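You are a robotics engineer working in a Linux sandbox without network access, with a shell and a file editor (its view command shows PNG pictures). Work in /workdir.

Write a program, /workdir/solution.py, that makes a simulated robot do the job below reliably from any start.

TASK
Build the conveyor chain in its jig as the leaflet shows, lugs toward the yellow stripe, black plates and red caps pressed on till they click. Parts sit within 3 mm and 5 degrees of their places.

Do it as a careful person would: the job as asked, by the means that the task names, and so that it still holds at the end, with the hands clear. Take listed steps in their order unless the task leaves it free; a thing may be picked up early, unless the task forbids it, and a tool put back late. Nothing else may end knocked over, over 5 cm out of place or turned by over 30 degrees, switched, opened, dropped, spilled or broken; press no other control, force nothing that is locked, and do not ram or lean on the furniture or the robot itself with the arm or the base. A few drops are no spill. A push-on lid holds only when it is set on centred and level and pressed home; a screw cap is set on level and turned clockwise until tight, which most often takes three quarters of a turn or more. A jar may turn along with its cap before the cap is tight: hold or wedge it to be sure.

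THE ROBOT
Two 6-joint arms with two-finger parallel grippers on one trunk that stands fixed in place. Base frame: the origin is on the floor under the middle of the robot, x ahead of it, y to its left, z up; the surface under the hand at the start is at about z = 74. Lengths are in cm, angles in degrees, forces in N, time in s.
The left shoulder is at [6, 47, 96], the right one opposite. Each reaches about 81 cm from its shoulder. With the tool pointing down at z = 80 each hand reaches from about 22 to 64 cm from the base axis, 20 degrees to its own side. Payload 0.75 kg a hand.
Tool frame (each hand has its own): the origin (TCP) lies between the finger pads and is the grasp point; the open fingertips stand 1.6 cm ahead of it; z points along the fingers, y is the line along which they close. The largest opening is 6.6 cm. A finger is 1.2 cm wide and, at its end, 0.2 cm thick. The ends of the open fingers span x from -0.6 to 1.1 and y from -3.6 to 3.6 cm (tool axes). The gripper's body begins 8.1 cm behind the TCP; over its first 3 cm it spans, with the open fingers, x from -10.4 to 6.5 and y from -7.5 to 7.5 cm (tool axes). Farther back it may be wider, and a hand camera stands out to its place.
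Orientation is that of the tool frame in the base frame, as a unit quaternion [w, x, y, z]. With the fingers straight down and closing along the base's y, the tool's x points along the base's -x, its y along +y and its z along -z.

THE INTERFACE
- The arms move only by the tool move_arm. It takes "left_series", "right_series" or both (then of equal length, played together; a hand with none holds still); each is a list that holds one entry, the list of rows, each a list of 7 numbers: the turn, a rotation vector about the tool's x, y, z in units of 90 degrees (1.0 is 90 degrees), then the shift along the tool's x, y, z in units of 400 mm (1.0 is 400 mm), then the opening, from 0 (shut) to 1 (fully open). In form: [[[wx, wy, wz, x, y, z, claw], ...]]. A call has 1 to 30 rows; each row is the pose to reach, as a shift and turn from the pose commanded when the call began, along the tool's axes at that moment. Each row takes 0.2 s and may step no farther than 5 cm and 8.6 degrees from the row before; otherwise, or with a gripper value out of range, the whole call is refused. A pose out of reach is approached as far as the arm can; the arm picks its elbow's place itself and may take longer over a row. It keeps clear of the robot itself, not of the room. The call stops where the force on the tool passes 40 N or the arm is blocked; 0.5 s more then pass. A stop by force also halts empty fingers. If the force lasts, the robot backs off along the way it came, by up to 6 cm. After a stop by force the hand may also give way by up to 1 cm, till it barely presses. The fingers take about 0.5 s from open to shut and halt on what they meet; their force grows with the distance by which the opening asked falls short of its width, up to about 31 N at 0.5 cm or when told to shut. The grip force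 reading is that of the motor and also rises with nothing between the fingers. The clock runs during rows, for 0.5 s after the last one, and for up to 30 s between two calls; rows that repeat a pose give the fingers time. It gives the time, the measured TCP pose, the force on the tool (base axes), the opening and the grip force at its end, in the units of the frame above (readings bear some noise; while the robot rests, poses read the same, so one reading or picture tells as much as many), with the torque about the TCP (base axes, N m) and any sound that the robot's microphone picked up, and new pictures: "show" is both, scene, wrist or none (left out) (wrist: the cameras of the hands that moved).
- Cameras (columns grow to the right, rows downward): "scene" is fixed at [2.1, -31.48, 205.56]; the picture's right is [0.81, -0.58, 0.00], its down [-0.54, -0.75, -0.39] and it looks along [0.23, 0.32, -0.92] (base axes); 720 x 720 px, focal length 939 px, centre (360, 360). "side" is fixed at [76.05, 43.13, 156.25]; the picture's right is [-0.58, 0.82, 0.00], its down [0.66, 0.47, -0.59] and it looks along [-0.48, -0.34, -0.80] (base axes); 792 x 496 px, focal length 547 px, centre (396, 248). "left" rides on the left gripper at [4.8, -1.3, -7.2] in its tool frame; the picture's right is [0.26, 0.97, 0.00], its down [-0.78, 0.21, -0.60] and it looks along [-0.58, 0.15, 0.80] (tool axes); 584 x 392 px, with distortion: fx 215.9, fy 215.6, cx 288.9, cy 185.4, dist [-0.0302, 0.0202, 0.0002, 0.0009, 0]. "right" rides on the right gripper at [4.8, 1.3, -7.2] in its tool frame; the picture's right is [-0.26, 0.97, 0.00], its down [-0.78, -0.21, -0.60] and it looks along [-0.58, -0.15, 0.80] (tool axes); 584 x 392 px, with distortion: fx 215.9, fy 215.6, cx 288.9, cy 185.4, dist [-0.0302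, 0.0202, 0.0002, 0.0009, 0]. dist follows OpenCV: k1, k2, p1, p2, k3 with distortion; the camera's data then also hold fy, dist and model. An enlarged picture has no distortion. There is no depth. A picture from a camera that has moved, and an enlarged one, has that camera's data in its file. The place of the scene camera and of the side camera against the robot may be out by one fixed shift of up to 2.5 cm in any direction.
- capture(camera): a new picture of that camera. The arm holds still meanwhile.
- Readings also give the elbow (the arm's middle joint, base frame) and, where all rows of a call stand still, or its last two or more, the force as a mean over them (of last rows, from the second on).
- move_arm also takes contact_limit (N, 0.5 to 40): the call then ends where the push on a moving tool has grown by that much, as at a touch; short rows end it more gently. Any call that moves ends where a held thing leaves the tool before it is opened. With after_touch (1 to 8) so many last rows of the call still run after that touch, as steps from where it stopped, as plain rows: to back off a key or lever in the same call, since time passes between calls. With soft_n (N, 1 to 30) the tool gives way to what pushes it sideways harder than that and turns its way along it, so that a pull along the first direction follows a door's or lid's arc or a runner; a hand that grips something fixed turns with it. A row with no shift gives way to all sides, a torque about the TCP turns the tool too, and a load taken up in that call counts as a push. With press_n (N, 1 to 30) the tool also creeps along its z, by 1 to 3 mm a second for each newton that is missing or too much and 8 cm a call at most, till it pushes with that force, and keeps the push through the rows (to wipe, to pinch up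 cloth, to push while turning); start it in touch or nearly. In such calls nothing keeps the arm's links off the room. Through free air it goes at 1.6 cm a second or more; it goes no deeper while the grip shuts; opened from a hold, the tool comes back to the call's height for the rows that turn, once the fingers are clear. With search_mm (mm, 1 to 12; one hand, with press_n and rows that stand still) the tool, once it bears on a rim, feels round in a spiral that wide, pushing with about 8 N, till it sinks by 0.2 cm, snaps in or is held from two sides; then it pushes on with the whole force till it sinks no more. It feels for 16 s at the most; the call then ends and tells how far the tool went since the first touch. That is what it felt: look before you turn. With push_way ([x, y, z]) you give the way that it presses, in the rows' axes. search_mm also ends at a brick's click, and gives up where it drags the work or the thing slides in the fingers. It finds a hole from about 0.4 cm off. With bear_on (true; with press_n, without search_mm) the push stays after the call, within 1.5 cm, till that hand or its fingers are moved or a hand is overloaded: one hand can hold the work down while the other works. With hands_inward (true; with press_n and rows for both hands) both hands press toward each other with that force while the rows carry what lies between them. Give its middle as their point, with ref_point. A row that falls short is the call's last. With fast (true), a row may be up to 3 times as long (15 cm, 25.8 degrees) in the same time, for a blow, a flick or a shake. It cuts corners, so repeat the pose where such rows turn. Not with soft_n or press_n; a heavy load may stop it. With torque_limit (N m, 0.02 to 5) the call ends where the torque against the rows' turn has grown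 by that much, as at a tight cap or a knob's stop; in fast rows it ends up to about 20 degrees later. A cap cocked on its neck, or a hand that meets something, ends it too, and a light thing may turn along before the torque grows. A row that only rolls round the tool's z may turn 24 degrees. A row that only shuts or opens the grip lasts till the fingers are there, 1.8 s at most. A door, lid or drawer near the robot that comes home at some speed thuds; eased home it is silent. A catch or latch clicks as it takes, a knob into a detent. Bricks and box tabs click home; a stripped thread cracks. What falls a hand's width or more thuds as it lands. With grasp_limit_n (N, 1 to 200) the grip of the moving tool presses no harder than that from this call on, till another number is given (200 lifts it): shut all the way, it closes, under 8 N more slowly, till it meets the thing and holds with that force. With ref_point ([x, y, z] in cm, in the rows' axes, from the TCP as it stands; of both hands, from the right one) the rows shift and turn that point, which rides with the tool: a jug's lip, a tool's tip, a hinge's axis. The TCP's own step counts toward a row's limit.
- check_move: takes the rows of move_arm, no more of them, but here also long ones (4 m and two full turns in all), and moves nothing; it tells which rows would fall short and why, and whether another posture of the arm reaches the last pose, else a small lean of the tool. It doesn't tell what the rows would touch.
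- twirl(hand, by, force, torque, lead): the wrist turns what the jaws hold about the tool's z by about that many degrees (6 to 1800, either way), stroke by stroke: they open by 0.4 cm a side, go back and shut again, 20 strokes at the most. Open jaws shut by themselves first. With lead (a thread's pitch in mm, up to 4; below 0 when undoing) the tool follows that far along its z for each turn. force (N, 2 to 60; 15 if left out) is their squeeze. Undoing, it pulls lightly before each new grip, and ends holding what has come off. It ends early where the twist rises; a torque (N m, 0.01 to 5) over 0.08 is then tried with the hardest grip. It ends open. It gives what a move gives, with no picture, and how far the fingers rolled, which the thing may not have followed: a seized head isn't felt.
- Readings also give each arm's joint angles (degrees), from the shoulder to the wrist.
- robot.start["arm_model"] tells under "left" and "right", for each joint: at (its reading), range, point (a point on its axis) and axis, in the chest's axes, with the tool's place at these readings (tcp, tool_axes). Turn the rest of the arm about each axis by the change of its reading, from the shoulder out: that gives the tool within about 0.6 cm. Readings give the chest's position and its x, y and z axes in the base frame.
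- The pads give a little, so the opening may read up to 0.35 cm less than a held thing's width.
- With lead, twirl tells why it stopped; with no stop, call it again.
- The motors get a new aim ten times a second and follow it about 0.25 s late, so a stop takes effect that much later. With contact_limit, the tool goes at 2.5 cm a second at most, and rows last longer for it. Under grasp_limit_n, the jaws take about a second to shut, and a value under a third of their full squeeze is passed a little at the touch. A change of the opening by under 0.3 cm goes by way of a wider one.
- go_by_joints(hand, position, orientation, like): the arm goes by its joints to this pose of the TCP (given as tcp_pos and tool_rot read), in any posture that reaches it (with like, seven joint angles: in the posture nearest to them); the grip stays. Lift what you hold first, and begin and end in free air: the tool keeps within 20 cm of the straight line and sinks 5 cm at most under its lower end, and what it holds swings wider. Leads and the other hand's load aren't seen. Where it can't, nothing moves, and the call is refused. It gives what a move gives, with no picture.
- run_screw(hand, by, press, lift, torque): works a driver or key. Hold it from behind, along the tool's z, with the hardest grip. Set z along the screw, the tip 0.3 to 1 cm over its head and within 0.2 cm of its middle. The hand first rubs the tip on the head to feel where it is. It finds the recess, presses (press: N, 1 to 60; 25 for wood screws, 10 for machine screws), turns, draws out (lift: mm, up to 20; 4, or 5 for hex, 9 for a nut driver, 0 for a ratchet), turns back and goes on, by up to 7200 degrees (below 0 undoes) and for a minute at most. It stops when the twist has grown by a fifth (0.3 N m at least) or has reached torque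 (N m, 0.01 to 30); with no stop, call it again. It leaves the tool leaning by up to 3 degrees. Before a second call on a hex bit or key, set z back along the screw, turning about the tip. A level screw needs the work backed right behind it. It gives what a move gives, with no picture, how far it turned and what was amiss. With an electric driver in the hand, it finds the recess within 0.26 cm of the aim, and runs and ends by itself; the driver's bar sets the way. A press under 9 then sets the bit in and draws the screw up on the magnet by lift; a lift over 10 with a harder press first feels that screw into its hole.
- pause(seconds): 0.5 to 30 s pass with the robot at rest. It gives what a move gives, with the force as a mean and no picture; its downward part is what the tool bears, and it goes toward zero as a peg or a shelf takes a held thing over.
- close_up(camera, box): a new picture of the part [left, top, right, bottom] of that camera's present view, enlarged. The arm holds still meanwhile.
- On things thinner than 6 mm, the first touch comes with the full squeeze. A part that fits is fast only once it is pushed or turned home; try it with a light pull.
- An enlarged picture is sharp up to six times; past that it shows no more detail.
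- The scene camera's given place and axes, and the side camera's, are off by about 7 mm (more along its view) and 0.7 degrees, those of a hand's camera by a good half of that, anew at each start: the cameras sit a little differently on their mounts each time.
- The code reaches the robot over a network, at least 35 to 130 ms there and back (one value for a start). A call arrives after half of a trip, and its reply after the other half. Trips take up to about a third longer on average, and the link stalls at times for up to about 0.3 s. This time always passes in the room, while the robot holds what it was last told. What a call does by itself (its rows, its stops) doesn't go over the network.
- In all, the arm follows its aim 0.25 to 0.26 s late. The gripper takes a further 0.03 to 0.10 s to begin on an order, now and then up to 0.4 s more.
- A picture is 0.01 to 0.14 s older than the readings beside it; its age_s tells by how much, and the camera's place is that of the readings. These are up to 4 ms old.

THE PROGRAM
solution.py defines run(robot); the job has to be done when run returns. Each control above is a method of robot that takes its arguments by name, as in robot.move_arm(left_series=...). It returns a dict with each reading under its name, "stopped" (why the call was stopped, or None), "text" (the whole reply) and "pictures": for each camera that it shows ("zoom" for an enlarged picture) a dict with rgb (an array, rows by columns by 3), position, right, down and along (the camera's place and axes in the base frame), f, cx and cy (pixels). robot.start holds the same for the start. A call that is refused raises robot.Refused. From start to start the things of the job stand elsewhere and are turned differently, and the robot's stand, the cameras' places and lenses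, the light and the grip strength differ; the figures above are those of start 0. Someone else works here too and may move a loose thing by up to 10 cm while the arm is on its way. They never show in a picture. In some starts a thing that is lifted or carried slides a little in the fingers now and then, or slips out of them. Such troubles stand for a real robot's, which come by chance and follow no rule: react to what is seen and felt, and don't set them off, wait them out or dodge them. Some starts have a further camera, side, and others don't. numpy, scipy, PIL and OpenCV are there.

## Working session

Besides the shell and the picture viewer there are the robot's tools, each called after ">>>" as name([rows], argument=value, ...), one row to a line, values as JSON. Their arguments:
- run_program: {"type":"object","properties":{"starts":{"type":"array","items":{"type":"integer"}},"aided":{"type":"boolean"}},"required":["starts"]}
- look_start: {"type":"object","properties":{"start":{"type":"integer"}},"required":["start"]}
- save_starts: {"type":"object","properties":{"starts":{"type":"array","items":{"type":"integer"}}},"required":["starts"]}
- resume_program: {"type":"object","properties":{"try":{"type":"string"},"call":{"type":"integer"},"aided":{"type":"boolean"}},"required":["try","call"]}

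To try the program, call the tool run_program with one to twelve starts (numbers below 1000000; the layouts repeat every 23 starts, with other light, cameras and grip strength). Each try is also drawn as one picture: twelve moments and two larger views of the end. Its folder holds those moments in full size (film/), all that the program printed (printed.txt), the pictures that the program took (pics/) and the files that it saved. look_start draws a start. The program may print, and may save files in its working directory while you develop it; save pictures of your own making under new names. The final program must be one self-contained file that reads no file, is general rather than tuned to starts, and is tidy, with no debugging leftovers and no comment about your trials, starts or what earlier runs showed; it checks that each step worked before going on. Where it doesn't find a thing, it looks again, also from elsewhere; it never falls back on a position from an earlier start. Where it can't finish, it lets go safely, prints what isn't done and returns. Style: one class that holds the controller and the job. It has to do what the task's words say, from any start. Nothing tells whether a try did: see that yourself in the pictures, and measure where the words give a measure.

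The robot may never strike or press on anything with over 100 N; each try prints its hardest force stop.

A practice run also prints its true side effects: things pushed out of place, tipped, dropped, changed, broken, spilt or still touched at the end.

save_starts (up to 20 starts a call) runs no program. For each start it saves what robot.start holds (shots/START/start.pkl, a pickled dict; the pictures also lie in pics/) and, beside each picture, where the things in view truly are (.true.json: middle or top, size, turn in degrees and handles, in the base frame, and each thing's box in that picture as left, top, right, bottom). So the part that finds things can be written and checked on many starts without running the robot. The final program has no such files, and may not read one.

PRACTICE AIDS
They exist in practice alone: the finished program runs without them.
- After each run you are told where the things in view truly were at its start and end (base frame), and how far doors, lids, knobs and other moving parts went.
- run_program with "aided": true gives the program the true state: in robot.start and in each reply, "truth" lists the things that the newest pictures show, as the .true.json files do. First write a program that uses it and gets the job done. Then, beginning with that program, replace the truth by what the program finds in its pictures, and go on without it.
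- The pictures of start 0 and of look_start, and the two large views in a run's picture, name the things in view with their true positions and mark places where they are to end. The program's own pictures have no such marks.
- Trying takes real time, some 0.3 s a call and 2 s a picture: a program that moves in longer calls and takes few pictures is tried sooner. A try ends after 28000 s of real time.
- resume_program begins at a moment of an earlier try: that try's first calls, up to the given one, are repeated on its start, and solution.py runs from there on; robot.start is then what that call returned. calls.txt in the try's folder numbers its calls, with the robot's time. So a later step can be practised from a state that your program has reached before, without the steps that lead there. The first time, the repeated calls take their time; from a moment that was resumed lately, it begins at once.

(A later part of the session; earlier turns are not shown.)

View /workdir/tmp/a.jpg

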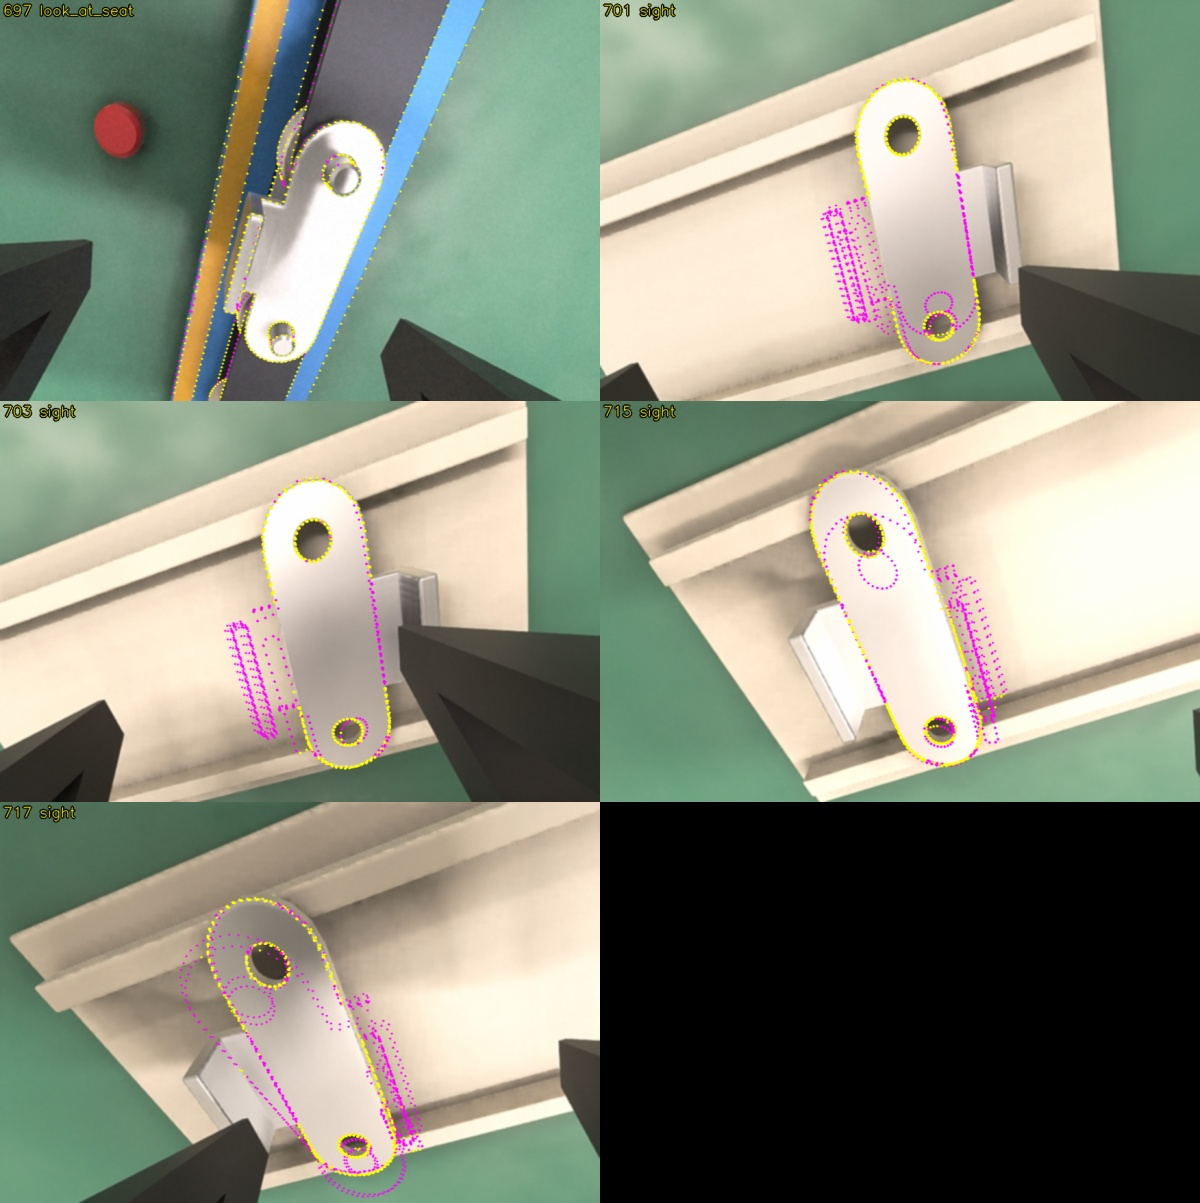

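```bash
cd /workdir; wc -l src/*.py; cat src/55_kinds.py src/60_class.py src/65_scan.py
```

```text
   24 src/00_head.py
   67 src/10_geom.py
  122 src/20_shape.py
  140 src/30_parts.py
  180 src/40_fit.py
   86 src/45_search.py
  128 src/50_arm.py
  115 src/55_kinds.py
  254 src/60_class.py
  152 src/65_scan.py
   75 src/70_plan.py
  250 src/75_handle.py
  129 src/80_job.py
 1722 total
# ---------------------------------------------------------------- the kinds of parts and their seats

def new_kind(name, shape, turns, holds=(), rolls=(), tips=180, level=0.0, entries=(), clicks=False):
    """A kind of thing, which looks the same at the yaws in `turns` and may lie tipped by up to `tips` degrees.

    A hold is (gripped point, height of the fingertips, yaw of the hand, width, cost), and gives grasps that lean
    about the line of the grip; one of no width hooks the shut fingertips into a hole. A roll is (gripped point,
    yaw, width), and gives grasps from all round that line.
    `level` is the height of the seated part's underside over the jig's top, and `entries` are the heights at which
    it must be lined up on its way down.
    """
    grasps, righting = [], []
    for (point, low, yaw, width, cost), flip, lean in product(holds, (0, 180), np.radians(range(-48, 49, 8))):
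        depth = (point[2] - low - 0.5 * abs(np.sin(lean))) / np.cos(lean)
        tool = pose(point, DOWN @ turn((0, lean, 0)), yaw + flip) @ pose(UP * (depth - FINGERTIP))
        grasps.append(SimpleNamespace(tool=tool, width=width, cost=cost + 6 * lean ** 2, flush=low == 0,
                                      steady=cost < 3 and abs(lean) < 0.6))
    for (point, yaw, width), flip, lean in product(rolls, (0, 180), np.radians(range(-180, 180, 10))):
        tool = pose(point, DOWN @ turn((0, lean, 0)), yaw + flip) @ pose(UP * (0.3 - FINGERTIP))
        righting.append(SimpleNamespace(tool=tool, width=width, cost=4 * abs(lean), flush=False))
    corners = np.vstack([corners for _, corners in shape.solids])
    height = corners[:, 2].max()
    return SimpleNamespace(name=name, shape=shape, turns=np.array([pose(yaw=yaw) for yaw in turns]), grasps=grasps,
                           righting=righting, tips=tips, corners=corners, radius=norm(corners[:, :2], axis=1).max(),
                           height=height, middle=UP * height / 2, level=level, entries=entries, clicks=clicks)


ROUND = range(0, 360, 20)
PIN_TOP, NECK_TOP, POST_TOP, BUSH_TOP = 3.7, 2.4, 2.0, 1.9
PIN_LINK = new_kind("pin link", pin_link_shape(), (0, 180), tips=130, level=-SHEET, entries=[0],
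                    holds=[((0, 0, 1.0), 0.8, 90, 5.86, 0), ((0, 0, 0.2), 0, 0, 2.39, 3)]
                    + [((ENDS[1], 0, 1.8), 0.7, yaw, 0.78, 4) for yaw in (0, 45, 90, 135)],
                    rolls=[((0, 0, 1.8), 90, 5.86), ((ENDS[1], 0, 1.8), 90, 0.78)])
BUSH_LINK = new_kind("bush link", bush_link_shape(), (0, 180), level=0, entries=[PIN_TOP, POST_TOP],
                     holds=[((ENDS[1], 0, 1.0), 0.6, 90, 1.48, 0), ((0, 0, 0.2), 0, 0, 2.39, 2.5)]
                     + [((ENDS[1], 0, 1.0), 0.6, yaw, 1.48, 3) for yaw in (0, 50, 130)],
                     rolls=[((ENDS[1], 0, 1.3), 90, 1.48), ((0, 0, 0.2), 0, 2.39)])
ROLLER = new_kind("roller", roller_shape(), ROUND, tips=100, level=SHEET, entries=[PIN_TOP, NECK_TOP, BUSH_TOP],
                  holds=[((0, 0, 0.6), 0.3, 0, 2.86, 0)], rolls=[((0, 0, 0.8), 0, 2.86)])
BLACK_PLATE = new_kind("black plate", black_plate_shape(), (0, 180), tips=55, level=2.0, entries=[PIN_TOP, NECK_TOP],
                       holds=[((x, 0, 0.2), low, 0, 2.39, 2 * x + 1 + 2 * low) for x in (0, 1.1, 2.2)
                              for low in (0, -0.25, -0.5)] + [((ENDS[1], 0, 0.3), 0, 90, 0, 22)], clicks=True)
LUG_PLATE = new_kind("lug plate", lug_plate_shape(), (0,), level=2.4, entries=[PIN_TOP],
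                     holds=[((0, 2.015, 1.0), 0.6, 0, 0.33, 0), ((0, 2.015, 0.8), 0.4, 90, 2.76, 3)],
                     rolls=[((0, 2.015, 1.0), 90, 2.76)])
CAP = new_kind("cap", cap_shape(), ROUND, level=2.8, entries=[PIN_TOP], holds=[((0, 0, 0.45), 0.2, 0, 1.5, 0)],
               rolls=[((0, 0, 0.55), 0, 1.5)], clicks=True)
TRAY = new_kind("tray", tray_shape(), (0, 180))
KINDS = (PIN_LINK, BUSH_LINK, ROLLER, BLACK_PLATE, LUG_PLATE, CAP, TRAY)

# The leaflet's steps in their order, with the chain's joints numbered from 0 to 5 along the jig.
INNER, OUTER = ([0, 1], [2, 3], [4, 5]), ([1, 2], [3, 4])


def new_seat(kind, joints):
    """A place in the chain, with the heights of the tops that a part has to get over on its way there."""
    stands = {PIN_TOP: any(0 < joint < 5 for joint in joints), POST_TOP: 0 in joints or 5 in joints}
    return SimpleNamespace(kind=kind, joints=joints, pose=pose(((np.mean(joints) - 2.5) * PITCH, 0, kind.level)),
                           entries=[top for top in kind.entries if stands.get(top, True)])


def ends_of(seat, frame):
    """Where a part for the seat has its joints when it is at this pose."""
    return carry(frame, [(x, 0, 0) for x in (ENDS if len(seat.joints) > 1 else [0])])


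SEATS = [new_seat(kind, joints) for kind, places in (
    (PIN_LINK, OUTER), (BUSH_LINK, INNER), (ROLLER, [[k] for k in range(6)]), (BLACK_PLATE, INNER),
    (LUG_PLATE, OUTER), (CAP, [[k] for k in range(1, 5)])) for joints in places]

JIG, LEAFLET, BORE = jig_shape(), leaflet_shape(), bore_shape()
TABLE_TOP = blocks_shape((-200, 200, -200, 200, TABLE)).solids
SURROUNDINGS = blocks_shape((-50, 18.5, -60, 60, 83), (-50, 100, 68, 90, 150), (-50, 100, -90, -68, 150))
JIG_TEMPLATE = level_template(JIG_HEIGHT, 3, 180, (oblong(-16, 16, -2.975, 2.1), BLUE), (STRIPE, YELLOW))
LEAFLET_TEMPLATE = level_template(0, 1.5, 25, ([(0, 21.1), (0, -21.1)], LIGHT), ([(8, 22), (0, 21.1)], LIGHT),
                                ([(0, -21.1), (8, -22)], LIGHT))
# Outlines to search for, the share of each that must show, and the kinds that it may turn out to be.
SOUGHT = ((level_template(0.4, 4, 90, (TRAY_OUTLINE, LIGHT)), 0.65, [TRAY]),
          (level_template(0.6, 12, 0, (circle(0.78, 12)[:, :2], RED)), 0.78, [CAP]),
          (level_template(1.5, 10, 0, (circle(1.45, 12)[:, :2], LIGHT), (circle(0.78, 12)[::-1, :2], LIGHT)), 0.8,
           [ROLLER]),
          (level_template(0.7, 8, 90, (OUTLINE, DARK)), 0.68, [BUSH_LINK, BLACK_PLATE]),
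          (level_template(0.7, 8, 90, (OUTLINE, ANY)), 0.8, [PIN_LINK, LUG_PLATE]),
          (level_template(1.0, 8, 90, (OUTLINE, ANY), *[(circle(0.44, 6)[:, :2] + (x, 0), ANY) for x in ENDS * 2]), 0.7,
           [LUG_PLATE]))


def turned_over(kind, frame):
    """The pose at which a part shows much the same outline with its other side up."""
    return frame @ pose(UP * (SHEET if kind.radius > 2 else kind.height), DOWN)


def nearly_level(part, lean):
    """How a held part stands on a spot when it is as level as a hand that leans by so many degrees can hold it."""
    lean = np.clip(np.arctan2(part.grip[0, 2], -part.grip[2, 2]), -np.radians(lean), np.radians(lean))
    axes = tipping((np.sin(lean), 0, -np.cos(lean)) @ part.grip[:3, :3], UP)
    return pose(-UP * (part.kind.corners @ axes[2]).min(), axes)


def shunned(part, tools):
    """A cost for each pose of the hand by how much it is like those that failed with this part."""
    distances = [norm(tools - missed, axis=(-2, -1)) for missed in part.misses]
    return sum((3 * np.exp(-distance) for distance in distances), np.zeros(tools.shape[:-2]))


def resting(kind, frame, play):
    """A measured pose, set level if it nearly is, and then down on the table if that is within the play."""
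    if tilt_of(frame) > (2 if kind is BLACK_PLATE or kind is LUG_PLATE else 4):
        return frame
    frame = pose(frame[:3, 3], yaw=yaw_of(frame))
    if frame[2, 3] < TABLE + play and play:
        frame[2, 3] = TABLE
    return frame


# ---------------------------------------------------------------- the robot at work

CARRY_LEVEL = TABLE + 12.5
SLACKS = (1.6, 0.7)
DETOUR = 4.0
JIG_WEIGHT = 0.1
TILTS = np.radians([(0, 0, 0), (0, -8, 0), (0, 8, 0), (0, -17, 0), (0, 17, 0), (-12, 0, 0), (12, 0, 0)])
LOOKOUTS = np.array([(-14, 12), (2, 12), (18, 12), (18, 36), (2, 36), (-14, 36)])
FEELERS = np.vstack([np.zeros((3, 3)), circle(0.11, 4)])


class ChainBuilder:
    """Finds the parts with the hand cameras and sets them into the jig one by one."""

    def __init__(self, robot):
        self.robot = robot
        self.arms = [new_arm(side, robot.start) for side in ("left", "right")]
        self.jig = self.placed = None
        self.clicked = self.troubled = False
        self.unready = self.arms[::-1]
        self.loose = []
        self.leaflet = []
        self.built = []

    # ------------------------------------------------------------ moving

    def listen(self, reply):
        """Notes whether a part has clicked home, or has popped off again."""
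        heard = str(reply.get("heard"))
        self.clicked = (self.clicked or "snap" in heard or "click" in heard) and not heard.endswith("pop")
        return reply

    def send(self, arm, aims):
        """Plays the commanded poses as rows and takes the readings at their end."""
        reply = self.listen(self.robot.move_arm(**{arm.side + "_series": [rows_for(arm, aims)]}))
        joints = joints_at(arm, read_tool(reply, arm.side))
        forget(arm, norm(joints - arm.joints))
        arm.aim, arm.joints, arm.width = aims[-1], joints, reply[arm.side + "_grip_width"]
        if reply["stopped"] or "out of reach" in reply["text"]:
            arm.aim = tool_at(arm, joints)
            raise RuntimeError(reply["stopped"] or f"the {arm.side} arm fell short")
        if arm.held and arm.width < EMPTY:
            raise RuntimeError(f"the {arm.held.kind.name} slipped out of the fingers")

    def drive(self, arm, commands, pace=4.0, tail=()):
        """Runs through the commanded joint angles at about `pace` cm a row, and then through the tail row by row."""
        commands = np.vstack([joints_at(arm, arm.aim), commands])
        aims = [tool_at(arm, joints) for joints in commands]
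        steps = np.array([gap(after, before) for before, after in zip(aims, aims[1:])])
        rows = np.maximum(norm(steps[:, 3:], axis=1) / pace, np.degrees(norm(steps[:, :3], axis=1)) / 7.5)
        marks = np.r_[0, np.cumsum(rows + 1e-6)]
        ticks = np.linspace(0, marks[-1], int(marks[-1]) + 2)[1:]
        commands = np.array([np.interp(ticks, marks, one) for one in commands.T]).T
        aims = [tool_at(arm, joints) for joints in [*commands, *tail]]
        for first in range(0, len(aims), 23):
            self.send(arm, aims[first:first + 23])

    def led(self, arm, wanted):
        """The commands that take the joints along a path: each joint is led by its friction."""
        if (wanted[:, 2] < 9).any():
            raise RuntimeError(f"the {arm.side} arm cannot reach that far")
        ways = np.diff(np.vstack([arm.joints, wanted]), axis=0)
        return wanted + arm.lag + JOINT_FRICTION * np.clip(ways / 0.1, -1, 1)

    def follow(self, arm, path, pace=4.0, push=0.0):
        """Goes along true poses and ends pushing down with `push` N."""
        commands = self.led(arm, joints_for(arm, path))
        if push:
            commands = np.vstack([commands, commands[-1] - push * error_rates(arm)[5, OFFSETS] / JOINT_STIFFNESS])
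        self.drive(arm, commands, pace)

    def move(self, arm, goal, pace=2.0, push=0.0):
        self.follow(arm, line(true_tool(arm), goal), pace, push)

    def land(self, arm, goal, touches=False, back=UP):
        """Comes down on a pose with every joint in motion, so that friction leaves the same lag each time."""
        wanted, ways = joints_for(arm, goal), run_up(arm, back)
        onto = self.led(arm, np.linspace(arm.joints, wanted - ways, 4)[1:])
        last = wanted + arm.lag + JOINT_FRICTION * np.sign(ways)
        shares = (0.8, 0.65, 0.52, 0.4, 0.27, 0.13, 0) if touches else (0.6, 0.3, 0.1, 0)
        self.drive(arm, onto, 2.0, [onto[-1]] + [last - share * ways for share in shares])
        miss = norm(gap(goal, true_tool(arm)) * [2, 2, 2, 1, 1, 0.5])
        if not touches:
            short = wanted - arm.joints
            arm.lag += np.clip(miss * 3.5, 0.35, 0.85) * short / max(1, np.abs(short).max() / 1.5)
        return miss

    def bear(self, arm, push):
        """Adds so many newtons to the hand's push straight down."""
        lead = error_rates(arm)[5, OFFSETS] / JOINT_STIFFNESS
        self.send(arm, [tool_at(arm, joints_at(arm, arm.aim) - lead * (k + 1)) for k in range(push)])

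    def rub(self, arm):
        """Rubs a lightly pressed part to and fro with the wrist while the waist sweeps it across."""
        beats = np.arange(1, 29) * np.pi / 2
        swings = np.outer(np.sin(beats / 7), [0.55, 0, 0, 0, 0, 0.55]) + np.outer(np.sin(beats), [0, 0, 0, 0, 1.6, 0])
        self.send(arm, [tool_at(arm, joints) for joints in joints_at(arm, arm.aim) + swings])

    def settle(self, arm, goal, within=0.06, tries=4):
        """Works the hand onto a pose in free air."""
        above = np.inf
        for _ in range(tries):
            if self.land(arm, goal) < within:
                return
            before, above = above, true_tool(arm)[2, 3] - goal[2, 3]
            if above > 0.35 and abs(above - before) < 0.06:
                raise RuntimeError(f"the {arm.side} hand has come down on something")

    def travel(self, arm, goal):
        """Goes up, swings over everything on the table and comes down to the goal."""
        for other in self.arms:
            if other is not arm:
                self.park(other)
        arm.parked = False
        self.swing(arm, goal)

    def swing(self, arm, goal):
        here = true_tool(arm)
        up, over = (shifted(end, UP * max(CARRY_LEVEL - end[2, 3], 0)) for end in (here, goal))
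        shares = np.linspace(0, 1, 25)[1:]
        first, last = joints_at(arm, np.array([up, over]))
        across = [tool_at(arm, first + (last - first) * share) for share in shares]
        for tool, share in zip(across, shares):
            tool[2, 3] = up[2, 3] + (over[2, 3] - up[2, 3]) * share
        rise = line(here, up) if up[2, 3] > here[2, 3] else []
        fall = line(over, goal) if over[2, 3] > goal[2, 3] else []
        realign(arm, arm.lag)
        self.follow(arm, rise + across + fall)

    def free(self, arm):
        """Lifts a hand off whatever it met."""
        for _ in range(2):
            with suppress(RuntimeError):
                self.send(arm, [shifted(arm.aim, UP * rise) for rise in (0.8, 1.6, 2.5)])
        realign(arm, joints_at(arm, arm.aim) - arm.joints + JOINT_FRICTION * [0, 1, 1, 0, -1, 0])

    def park(self, arm):
        if not arm.parked:
            self.swing(arm, pose((32, 40 * arm.sign, TABLE + 24), DOWN))
            arm.parked = True

    def set_opening(self, arm, opening):
        opening = float(np.clip(opening, 0, FULL_OPENING))
        if opening != arm.opening:
            arm.opening = opening
            self.send(arm, [arm.aim])

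    # ------------------------------------------------------------ looking

    def snap(self, arm, box):
        """An enlarged picture from a hand's camera, with the camera where it is believed to be."""
        reply = self.listen(self.robot.close_up(camera=arm.side, box=[int(edge) for edge in box]))
        shot = reply["pictures"]["zoom"]
        arm.joints = joints_at(arm, camera_of(shot) @ inv(arm.mount))
        return new_picture(shot, true_tool(arm) @ arm.eye)

    def look(self, arm, points, margin=0.0):
        """A picture that holds the given points, with a margin in cm around them."""
        whole = arm.view
        whole.camera = true_tool(arm) @ arm.eye
        pixels = project(whole, np.reshape(points, (-1, 1, 3)) + circle(margin, 8)).reshape(-1, 2)
        low = np.clip(pixels.min(0), 0, whole.size - 40)
        return self.snap(arm, [*low, *np.clip(pixels.max(0), low + 40, whole.size)])

    def in_hand(self, arm):
        """The solids of a hand and of what it holds."""
        tool = true_tool(arm)
        solids = solids_at(fingers_shape(arm.width), tool)
        return solids + (solids_at(arm.held.kind.shape, tool @ arm.held.grip) if arm.held else [])

    def find_fingers(self, arm):
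        """Learns where the camera sits against the fingers."""
        corners = [finger_point(4, side, 0, 1, rise) for side in (-1, 1) for rise in (-1, 3.5)]
        guess, doubt = np.eye(4), spread(0.3, 0.4)
        for opening in (1.5, 4.0):
            self.set_opening(arm, opening)
            picture = self.look(arm, carry(true_tool(arm), corners), 0.5)
            picture.camera = arm.eye
            shape = fingers_shape(arm.width)
            found = fit(shape, guess, [picture], doubt, 20, start=slide(shape, guess, picture, picture.f / 9))
            if found.score < 0.6:
                return False
            guess, doubt = found.pose, inv(inv(doubt) + found.information)
        arm.eye = inv(guess) @ arm.eye
        return True

    def assembly(self, *more):
        """The jig with all that is built in it, as one shape."""
        shape = new_shape()
        add_shape(shape, JIG, np.eye(4))
        for seat in (*self.built, *more):
            add_shape(shape, seat.kind.shape, seat.pose)
        return shape

    def locate(self, arm, picture, *more):
        """Corrects the belief about the arm from a picture of the jig; tells whether the jig was made out."""
        shape, hiders, tool, rates = self.assembly(*more), self.in_hand(arm), true_tool(arm), error_rates(arm)
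        doubt = rates @ arm.doubt @ rates.T * JIG_WEIGHT
        found = fit(shape, self.jig, [picture], doubt, 12, hiders, tool[:3, 3])
        if found.score < 0.6:
            start = slide(shape, self.jig, picture, picture.f / 8, hiders, (-4, -2, 0, 2, 4))
            start = fit(shape, self.jig, [picture], doubt * 10, 24, hiders, tool[:3, 3], start).pose
            again, freer = (fit(shape, self.jig, [picture], doubt * k, 8, hiders, tool[:3, 3], start) for k in (1, 10))
            found = better(max(found, again, key=lambda one: one.score), freer)
        if found.score < 0.42:
            return False
        learn(arm, self.jig @ inv(found.pose) @ tool, found.information * JIG_WEIGHT)
        picture.camera = true_tool(arm) @ arm.eye
        return True

    def look_at_jig(self, arm):
        return self.locate(arm, self.look(arm, carry(self.jig, [(-16, 0, 0), (16, 0, 0)]), 5))

    def hover(self, arm, spot, height, yaw=0):
        """Takes an empty hand to where a spot on the table shows clear of the fingers; it leans if that is far."""
        spot = np.array([*np.clip(spot, *WORK_AREA), TABLE])
        upright = pose(spot, DOWN, yaw) @ pose((0.24 * height - 3, 0, -height))
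        axis = unit(np.cross(spot - arm.shoulder, UP))
        for lean in np.radians(sorted(range(-24, 45, 4), key=abs)):
            tool = nudged(upright, np.r_[axis * lean, 0, 0, 0], spot)
            tool[2, 3] = TABLE + height
            if (joints_for(arm, tool)[1:3] > (-5, 35)).all():
                break
        self.travel(arm, tool)
        self.set_opening(arm, FULL_OPENING)

    def find_jig(self, arm):
        for spot in ((44, 6), (44, -14), (44, 26), (58, 6)):
            self.hover(arm, spot, 28)
            picture = self.look(arm, (*spot, TABLE), 26)
            for guess in search(JIG_TEMPLATE, picture, WORK_AREA, 0.5):
                guess = shifted(guess, UP * JIG_HEIGHT)
                found = fit(JIG, guess, [picture], spread(3, 2), 16, self.in_hand(arm))
                found = fit(JIG, found.pose, [picture], spread(3, 2), 8, self.in_hand(arm))
                if found.score > 0.45:
                    if self.jig is None:
                        self.jig = pose(guess[:3, 3], yaw=yaw_of(found.pose))
                    learn(arm, self.jig @ inv(found.pose) @ true_tool(arm), inv(spread(1, 0.5)))
                    return
        raise RuntimeError("the jig was not found")

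    def calibrate(self, arm):
        """Learns the arm's errors by looking at the jig from several sides."""
        for spot in ((42, 30), (50, 18), (38, 6)):
            self.hover(arm, (spot[0], spot[1] * arm.sign), 14)
            if self.find_fingers(arm):
                break
        else:
            raise RuntimeError(f"the {arm.side} fingers were not made out")
        self.find_jig(arm)
        for along, height, yaw in ((4, 18, 0), (10, 13, 40), (-4, 13, -50), (8, 13, -140)):
            self.hover(arm, self.jig[:2, 3] + (0, along * arm.sign), height, yaw * arm.sign)
            self.look_at_jig(arm)

    # ------------------------------------------------------------ finding the parts

    def obstacles(self, but=None):
        """The solids of all that stands on the table."""
        solids = self.leaflet + solids_at(self.assembly(), self.jig)
        return sum((solids_at(thing.kind.shape, thing.pose) for thing in self.loose if thing is not but), solids)

    def surroundings(self):
        """The solids of the robot's own base and of what may stand beside the table."""
        base = pose(np.mean([arm.errors[AT_BASE] for arm in self.arms], axis=0))
        return solids_at(SURROUNDINGS, base)

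    def find_leaflet(self, arm):
        spot = self.jig[:2, 3] + (22, 0)
        self.hover(arm, spot, 32, -15 * arm.sign)
        picture = self.look(arm, (*spot, TABLE), 32)
        doubt, hiders = spread([0.5, 2, 4], [2, 2, 0.1]), self.in_hand(arm)
        for guess in islice(search(LEAFLET_TEMPLATE, picture, spot + [[-14, -25], [14, 25]], 0.6), 1):
            fits = [fit(LEAFLET, guess @ pose((0, y, 0)), [picture], doubt, 16, hiders) for y in range(-12, 13, 3)]
            self.leaflet = solids_at(LEAFLET, max(fits, key=lambda one: one.score).pose)

    def identify(self, arm, kinds, guess):
        """Takes a close look at something seen, and notes it if it is one of the kinds."""
        picture = self.look(arm, carry(guess, kinds[0].corners), 1.2)
        hiders = self.in_hand(arm)
        tries = []
        for reach in (20, 12):
            for kind, yaw in product(kinds, (0, 180)):
                if yaw == 0 or kind is LUG_PLATE:
                    found = fit(kind.shape, guess @ pose(yaw=yaw), [picture], spread(3, 0.8), reach, hiders)
                    tries.append((fit(kind.shape, found.pose, [picture], spread(4, 0.8), 8, hiders), kind))
            found, kind = max(tries, key=lambda one: (one[0].score - 0.3) * one[0].count)
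            guess = pose(found.pose[:3, 3], yaw=yaw_of(found.pose))
        if found.score > (0.52 if kind is BUSH_LINK else 0.57) and -1 < found.pose[2, 3] - TABLE < 3:
            self.loose.append(SimpleNamespace(kind=kind, pose=resting(kind, found.pose, 0.5), misses=[]))

    def scan(self, arm, spot, leeway=0.0):
        """Looks over the table around a spot and notes the things there that are not known yet."""
        self.hover(arm, spot, 32)
        area = np.array(spot) + [[-11, -14], [11, 14]]
        area[0, 0] = max(area[0, 0], self.jig[0, 3] - 22.5)
        picture = self.look(arm, np.c_[oblong(*area.T.ravel()), [TABLE] * 4], 4)
        for template, least, kinds in SOUGHT:
            for guess in search(template, picture, area + [[-1.5], [1.5]], least - leeway):
                middle = carry(template.plane, [(*guess[:2, 3], 0)])
                middle += 2 * unit(middle - picture.camera[:3, 3])
                known = [solid for thing in self.loose if (thing.kind is TRAY) == (kinds[0] is TRAY)
                         for solid in solids_at(thing.kind.shape, thing.pose)]
                if not hidden(middle, picture.camera[:3, 3], known + self.leaflet + solids_at(JIG, self.jig), 0.3)[0]:
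                    self.identify(arm, kinds, guess)

    def survey(self, arm, leeway=0.0):
        """Scans an arm's half of the table."""
        for spot in self.jig[:2, 3] + LOOKOUTS * (1, arm.sign):
            self.scan(arm, spot, leeway)

    def open_seats(self):
        return [seat for seat in SEATS if not any(seat is done for done in self.built)]

    def parts_of(self, kind):
        return [thing for thing in self.loose if thing.kind is kind]

    def surplus(self, kind):
        return len(self.parts_of(kind)) - sum(seat.kind is kind for seat in self.open_seats())

    def strays(self, arm, kind, picture, point, reach, count):
        """The likeliest poses near a point of a part that is none of the known things."""
        known = [(thing.kind, thing.pose) for thing in self.loose if self.surplus(thing.kind) <= 0]
        known += [(kind, self.jig @ seat.pose) for seat in self.built if seat.kind is kind]
        masks = sum((solids_at(one.shape, frame) for one, frame in known), self.leaflet + self.in_hand(arm))
        template = tumbled_template(kind, np.array(point), picture.camera[:3, 3])
        return list(islice(search(template, picture, reach * np.array([[-1, -1], [1, 1]]), 0.55, masks), count))

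    def support(self, kind, found, picture, hiders):
        """The merit of a part's fit, less that of the chain's edges that show where the part would hide them."""
        seen = visible_edges(kind.shape, found.pose, picture)
        if part_coloured(sample(picture.rgb, (seen.pixels - 3 * seen.normals)[None])).mean() < 0.5:
            return 0
        whole = fit(self.assembly(), self.jig, [picture], spread(0.5, 0.15), 12, hiders)
        hiders = hiders + solids_at(kind.shape, found.pose)
        rest = fit(self.assembly(), whole.pose, [picture], spread(0.01, 0.001), 3, hiders)
        return merit(found) - max(merit(whole) - merit(rest), 0)

    def examine(self, arm, kind, point):
        """Looks from two sides at what may be a part in any pose; notes it and tells so if both pictures agree."""
        pictures, hiders = [], []
        for aside in (-5, 5):
            self.hover(arm, point[:2] + (2, aside), 15)
            pictures.append(self.look(arm, point, kind.radius + 2.5))
            hiders.append(self.in_hand(arm))
        best, frame = 20, None
        for way, height in product((1, -1), (1, 4)):
            views = pictures[::way], hiders[::way]
            guesses = self.strays(arm, kind, views[0][0], (*point[:2], TABLE + height), 3, 3)
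            for guess in guesses + [turned_over(kind, guess) for guess in guesses[:1]]:
                fits = fit_in_both(kind.shape, guess, *views)
                lowest = carry(fits[0].pose, kind.corners)[:, 2].min() - TABLE
                dbg('  try %.2f %.2f' % (fits[0].score, fits[1].score), fits[0].count, fits[1].count, fmt(fits[0].pose))
                if min(map(merit, fits)) > best and -0.7 < lowest < 6 and tilt_of(fits[0].pose) < kind.tips + 10:
                    worth = min(self.support(kind, *view) for view in zip(fits, *views))
                    dbg('  support %.0f %.0f' % (min(map(merit, fits)), worth))
                    if worth > best:
                        best, frame = worth, fits[0].pose
        if frame is not None:
            dbg('NOTE found', fmt(frame))
            self.loose.append(SimpleNamespace(kind=kind, pose=resting(kind, frame, 0.3), misses=[]))
        return frame is not None

    def hunt(self, arm, kind, spot):
        """Looks around a spot for a part that may lie tipped over or on other things; tells whether it was found."""
        self.hover(arm, spot, 32)
        point = (*spot, TABLE + 2)
        guesses = self.strays(arm, kind, self.look(arm, point, 17), point, 13, 4)
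        return any(self.examine(arm, kind, carry(guess, kind.middle)) for guess in guesses)

    def look_for(self, arm, part):
        """Forgets a part that is not where it was, and looks around there."""
        self.loose = [thing for thing in self.loose if thing is not part]
        if self.surplus(part.kind) >= 0 or not self.hunt(arm, part.kind, part.pose[:2, 3]):
            self.scan(arm, part.pose[:2, 3])

    def seek(self, kind):
        """Looks for a missing part: among the things of which there seem to be too many, and then all over."""
        for thing in self.loose:
            if not self.parts_of(kind) and thing.kind is not TRAY and self.surplus(thing.kind) > 0:
                self.look_for(min(self.arms, key=lambda arm: norm(arm.shoulder - thing.pose[:3, 3])), thing)
        for leeway in (0, 0.1):
            for arm in self.arms:
                if not self.parts_of(kind):
                    self.survey(arm, leeway)
            for arm, step in product(self.arms, LOOKOUTS):
                if not self.parts_of(kind):
                    self.hunt(arm, kind, self.jig[:2, 3] + (step - 50 * leeway) * (1, arm.sign))

    def sight(self, arm, part):
        """Measures a loose part's pose afresh; tells whether it is still there."""
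        picture = self.look(arm, carry(part.pose, part.kind.corners), 1.5)
        shape, hiders = part.kind.shape, self.in_hand(arm)
        doubt = spread(3 if part.kind.radius > 2 else 0.5, 0.4)
        found = fit(shape, part.pose, [picture], doubt, 14, hiders)
        for tilt in TILTS if part.kind.radius > 2 else TILTS[:1]:
            if found.score < 0.75:
                start = slide(shape, part.pose @ pose(axes=turn(tilt)), picture, 60, hiders, (-5, 0, 5))
                start = fit(shape, start, [picture], doubt, 20, hiders).pose
                found = better(found, fit(shape, start, [picture], doubt, 8, hiders))
        other = turned_over(part.kind, found.pose)
        if part.kind is CAP and fit(BORE, other, [picture], spread(0.5, 0.1), 8, hiders).score > 0.45:
            found.pose = other
        if found.score > 0.45:
            part.pose = resting(part.kind, found.pose, 0)
        return found.score > 0.45
```

```bash
cd /workdir; cat src/70_plan.py src/80_job.py
```

```text
    # ------------------------------------------------------------ choosing arm and grasp

    def strain(self, arm, tools, stretch=0.0):
        """A cost for each pose that grows toward the joints' limits and is infinite `stretch` degrees beyond them."""
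        raised = np.array(tools)
        raised[..., 2, 3] = CARRY_LEVEL
        joints = joints_for(arm, [tools, raised])
        room = np.minimum(joints - JOINT_LIMITS[0], JOINT_LIMITS[1] - joints).min((0, -1))
        costs = np.where(room > 0, 2 * np.exp(-room / 8), 2 - 5 * room) + 8 * tools[..., 2, 1] ** 2
        return np.where((room > -stretch) & (tools[..., 2, 2] < -0.6), costs, np.inf)

    def crowding(self, part, tools, widths, slack):
        """A cost for each pose by how near the hand comes to other things; the last axis runs over the widths."""
        solids = self.obstacles(part) + self.surroundings() + TABLE_TOP
        solids = [solid for solid in solids if clearance(tools[..., :3, 3], [solid]).min() < 16]
        costs = []
        for column, width in zip(tools.swapaxes(0, 1), widths):
            points, needed = hand_points(min(width + slack, FULL_OPENING), width)
            points = np.array([carry(tool, points) for tool in column])
            costs.append(6 * np.maximum(1 - clearance(points + UP * 0.3, solids) / needed, 0).max(1) ** 2)
        return np.array(costs).T

    def free_spots(self, part):
        """Poses on the table at which a part could be set down, and costs for how near they are to other things."""
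        spots = np.array([(*self.jig[:2, 3] + step, TABLE) for step in product(range(-15, 16, 3), range(-30, 31, 3))])
        room = clearance(spots - UP * 10, self.obstacles(part)) - part.kind.radius
        room = np.minimum(room, (spots[:, 0] - 24) / 2)
        yaws = range(0, 360 // len(part.kind.turns), 30)
        return (np.array([pose(spot, yaw=yaw) for spot in spots[room > 0.8] for yaw in yaws]),
                np.repeat(6 * np.exp(-room[room > 0.8] / 1.5), len(yaws)))

    def takes(self, part, grasps):
        """The cost of picking a part up for each arm, slack, turn and grasp."""
        tools = part.pose @ part.kind.turns[:, None] @ np.array([grasp.tool for grasp in grasps])
        widths = [grasp.width for grasp in grasps]
        costs = np.array([self.crowding(part, tools, widths, slack) + 0.5 / slack for slack in SLACKS])
        costs += [grasp.cost for grasp in grasps] + shunned(part, tools)
        return np.array([costs + self.strain(arm, tools, 2.5) for arm in self.arms])

    def gives(self, part, seat, takes):
        """Where a part may go next, its seat first, and the cost from there on for each arm, place, turn and grasp."""
        grasps, home = part.kind.grasps, self.jig @ seat.pose
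        tools = part.kind.turns[:, None] @ np.array([grasp.tool for grasp in grasps])
        own, widths = np.array([(grasp.cost, grasp.width) for grasp in grasps]).T
        at_home = self.crowding(part, home @ tools, widths, 0.7) + [0 if grasp.steady else np.inf for grasp in grasps]
        seats = np.array([at_home + self.strain(arm, home @ tools) for arm in self.arms])
        if (takes + seats.min(1)).min() <= DETOUR:
            return [home], seats[:, None]
        spots, near = self.free_spots(part)
        near += DETOUR + 0.02 * norm(spots[:, :3, 3] - home[:3, 3], axis=1)
        there = np.array([self.strain(arm, spots[:, None, None] @ tools) for arm in self.arms])
        onward = (there.min(2) + own + seats.min(1)[:, None]).min((0, 2)) + near
        best = np.argsort((there.min(2) + takes[:, None]).min((0, 2)) + onward)[:24]
        there = there[:, best] + [self.crowding(part, spot @ tools, widths, SLACKS[0]) for spot in spots[best]]
        onward = (there.min(2) + own + seats.min(1)[:, None]).min((0, 2)) + near[best]
        return [home, *spots[best]], np.hstack([seats[:, None], there + onward[:, None, None]])

    def plan(self, part, seat):
        """The cheapest next move for a part: into its seat, to a spot from which it can get there, or upright."""
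        kind = part.kind
        tipped = tilt_of(part.pose) > TIPPED and kind.righting
        grasps = kind.righting if tipped else kind.grasps
        takes = self.takes(part, grasps)
        goals, gives = [None], np.zeros(takes.shape)
        if not tipped:
            goals, gives = self.gives(part, seat, takes.min((1, 2)))
        totals = takes.min((1, 2)) + gives.min((1, 2))
        side, index = least_at(totals)
        slack, turned = least_at(takes[side][..., index])
        goal, goal_turned = least_at(gives[side][..., index])
        width = grasps[index].width
        return SimpleNamespace(cost=totals.min(), arm=self.arms[side], part=part, grasp=grasps[index],
                               opening=width and width + SLACKS[slack], turn=kind.turns[turned], goal=goals[goal],
                               goal_turn=kind.turns[goal_turned], seats=goal == 0 and not tipped)

    # ------------------------------------------------------------ the job

    def reaches(self, arm, tool):
        """Asks the robot whether the hand gets to a pose without meeting the robot's body."""
        aim = tool_at(arm, joints_for(arm, shifted(tool, -UP * 0.7)))
        if aim[0, 3] - 25 * aim[0, 2] > 32:
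            return True
        reply = self.robot.check_move(**{arm.side + "_series": [rows_for(arm, [aim])]})
        return "body" not in reply["text"]

    def approach(self, seat):
        """Chooses a part for a seat and brings a hand over it; gives the plan once the part was seen there."""
        for _ in range(12):
            self.seek(seat.kind)
            parts = self.parts_of(seat.kind)
            on_jig = [part for part in parts
                      if (np.abs(carry(inv(self.jig) @ part.pose, part.kind.corners)) < (16, 3, 30)).all(1).any()]
            plans = [self.plan(part, seat) for part in on_jig or parts]
            plan = min(plans, key=lambda one: one.cost - 0.03 * one.part.pose[1, 3], default=None)
            if plan is None or plan.cost == np.inf:
                break
            dbg('PLAN', seat.kind.name, seat.joints, plan.arm.side, 'cost %.1f' % plan.cost, fmt(plan.part.pose), 'tool', fmt(plan.part.pose @ plan.turn @ plan.grasp.tool @ pose(axes=DOWN)), 'w', plan.grasp.width, plan.opening, plan.seats, plan.goal is not None and fmt(plan.goal))
            arm, part, before = plan.arm, plan.part, plan.part.pose
            self.travel(arm, shifted(before @ plan.turn @ plan.grasp.tool, UP * 7))
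            self.set_opening(arm, FULL_OPENING)
            if not self.sight(arm, part):
                self.look_for(arm, part)
            elif not self.reaches(arm, part.pose @ plan.turn @ plan.grasp.tool):
                part.misses.append(part.pose @ plan.turn @ plan.grasp.tool)
            elif norm(gap(part.pose, before) * [5, 5, 5, 1, 1, 1]) < 0.9:
                return plan
        return None

    def advance(self, seat):
        """Moves a part into the seat or nearer to it; tells whether there was one to move."""
        plan = self.approach(seat)
        if plan and not plan.opening:
            self.drag(plan)
        elif plan:
            self.pick(plan)
            if plan.seats:
                self.insert(plan.arm, seat, plan.goal_turn)
            elif plan.goal is None:
                self.put_aside(plan.arm)
            else:
                self.set_down(plan.arm, plan.goal @ plan.goal_turn)
        return plan is not None

    def check_pin_links(self, arm):
        """Makes sure of the pin links that nothing holds down yet, and looks for any that has left its pocket."""
        held_down = {joint for seat in self.built if seat.kind is BUSH_LINK for joint in seat.joints}
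        for seat in self.built:
            if held_down.isdisjoint(seat.joints) and not self.shows_from_above(arm, seat):
                self.built = [other for other in self.built if other is not seat]
                self.hunt(arm, seat.kind, (self.jig @ seat.pose)[:2, 3])

    def recover(self, arm, seat):
        """Gets a hand clear after trouble, and leaves, puts down or looks for the part that it had."""
        part = arm.held
        if part:
            place = (inv(self.jig) @ true_tool(arm) @ part.grip)[:3, 3]
            lost, low = arm.width < EMPTY, place[2] - seat.entries[0]
            if norm(place[:2] - seat.pose[:2, 3]) < 1 and (self.clicked or low < (3 if lost else -0.5)):
                self.leave(arm)
            elif lost:
                self.let_go(arm)
        elif arm.opening == 0:
            self.set_opening(arm, arm.width + 0.5)
        self.free(arm)
        if self.placed or self.unready:
            return
        if arm.held:
            self.put_aside(arm)
        elif part:
            self.look_for(arm, part)
        self.check_pin_links(arm)

    def step(self, seat):
        """Does the next thing toward filling a seat; tells whether there is hope of filling it."""
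        try:
            if self.troubled:
                for arm in self.arms:
                    if not arm.parked:
                        self.recover(arm, seat)
                self.troubled = False
            elif self.unready:
                self.prepare(self.unready[0])
                del self.unready[0]
            elif self.placed:
                self.check_seat(seat)
            else:
                return self.advance(seat)
        except (RuntimeError, self.robot.Refused) as trouble:
            dbg('TROUBLE', trouble)
            print(f"Recovering: {trouble}.")
            self.troubled = True
        return True

    def prepare(self, arm):
        self.calibrate(arm)
        if not self.leaflet:
            self.find_leaflet(arm)
        self.survey(arm)
        dbg('COUNTS' * (arm is self.arms[0]), [sum(t.kind is k for t in self.loose) for k in KINDS])

    def finish(self):
        """Puts down whatever is still held, takes the hands away and tells what is not done."""
        for arm in sorted(self.arms * 3, key=lambda one: one.parked):
            try:
                if arm.held:
                    self.put_aside(arm)
                self.park(arm)
            except (RuntimeError, self.robot.Refused):
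                arm.held = arm.held if arm.width >= EMPTY else None
                self.free(arm)
        missing = Counter(seat.kind.name for seat in self.open_seats())
        if missing:
            print("Not done. Still to be fitted:", ", ".join(f"{count} x {name}" for name, count in missing.items()))

    def work(self):
        """Fills the seats in the leaflet's order, and gives up after thirty steps that get no further."""
        most = steps = 0
        while self.open_seats() and steps < 30 and self.step(self.open_seats()[0]):
            most, steps = max(most, len(self.built)), 0 if len(self.built) > most else steps + 1
        self.finish()


def run(robot):
    ChainBuilder(robot).work()
```

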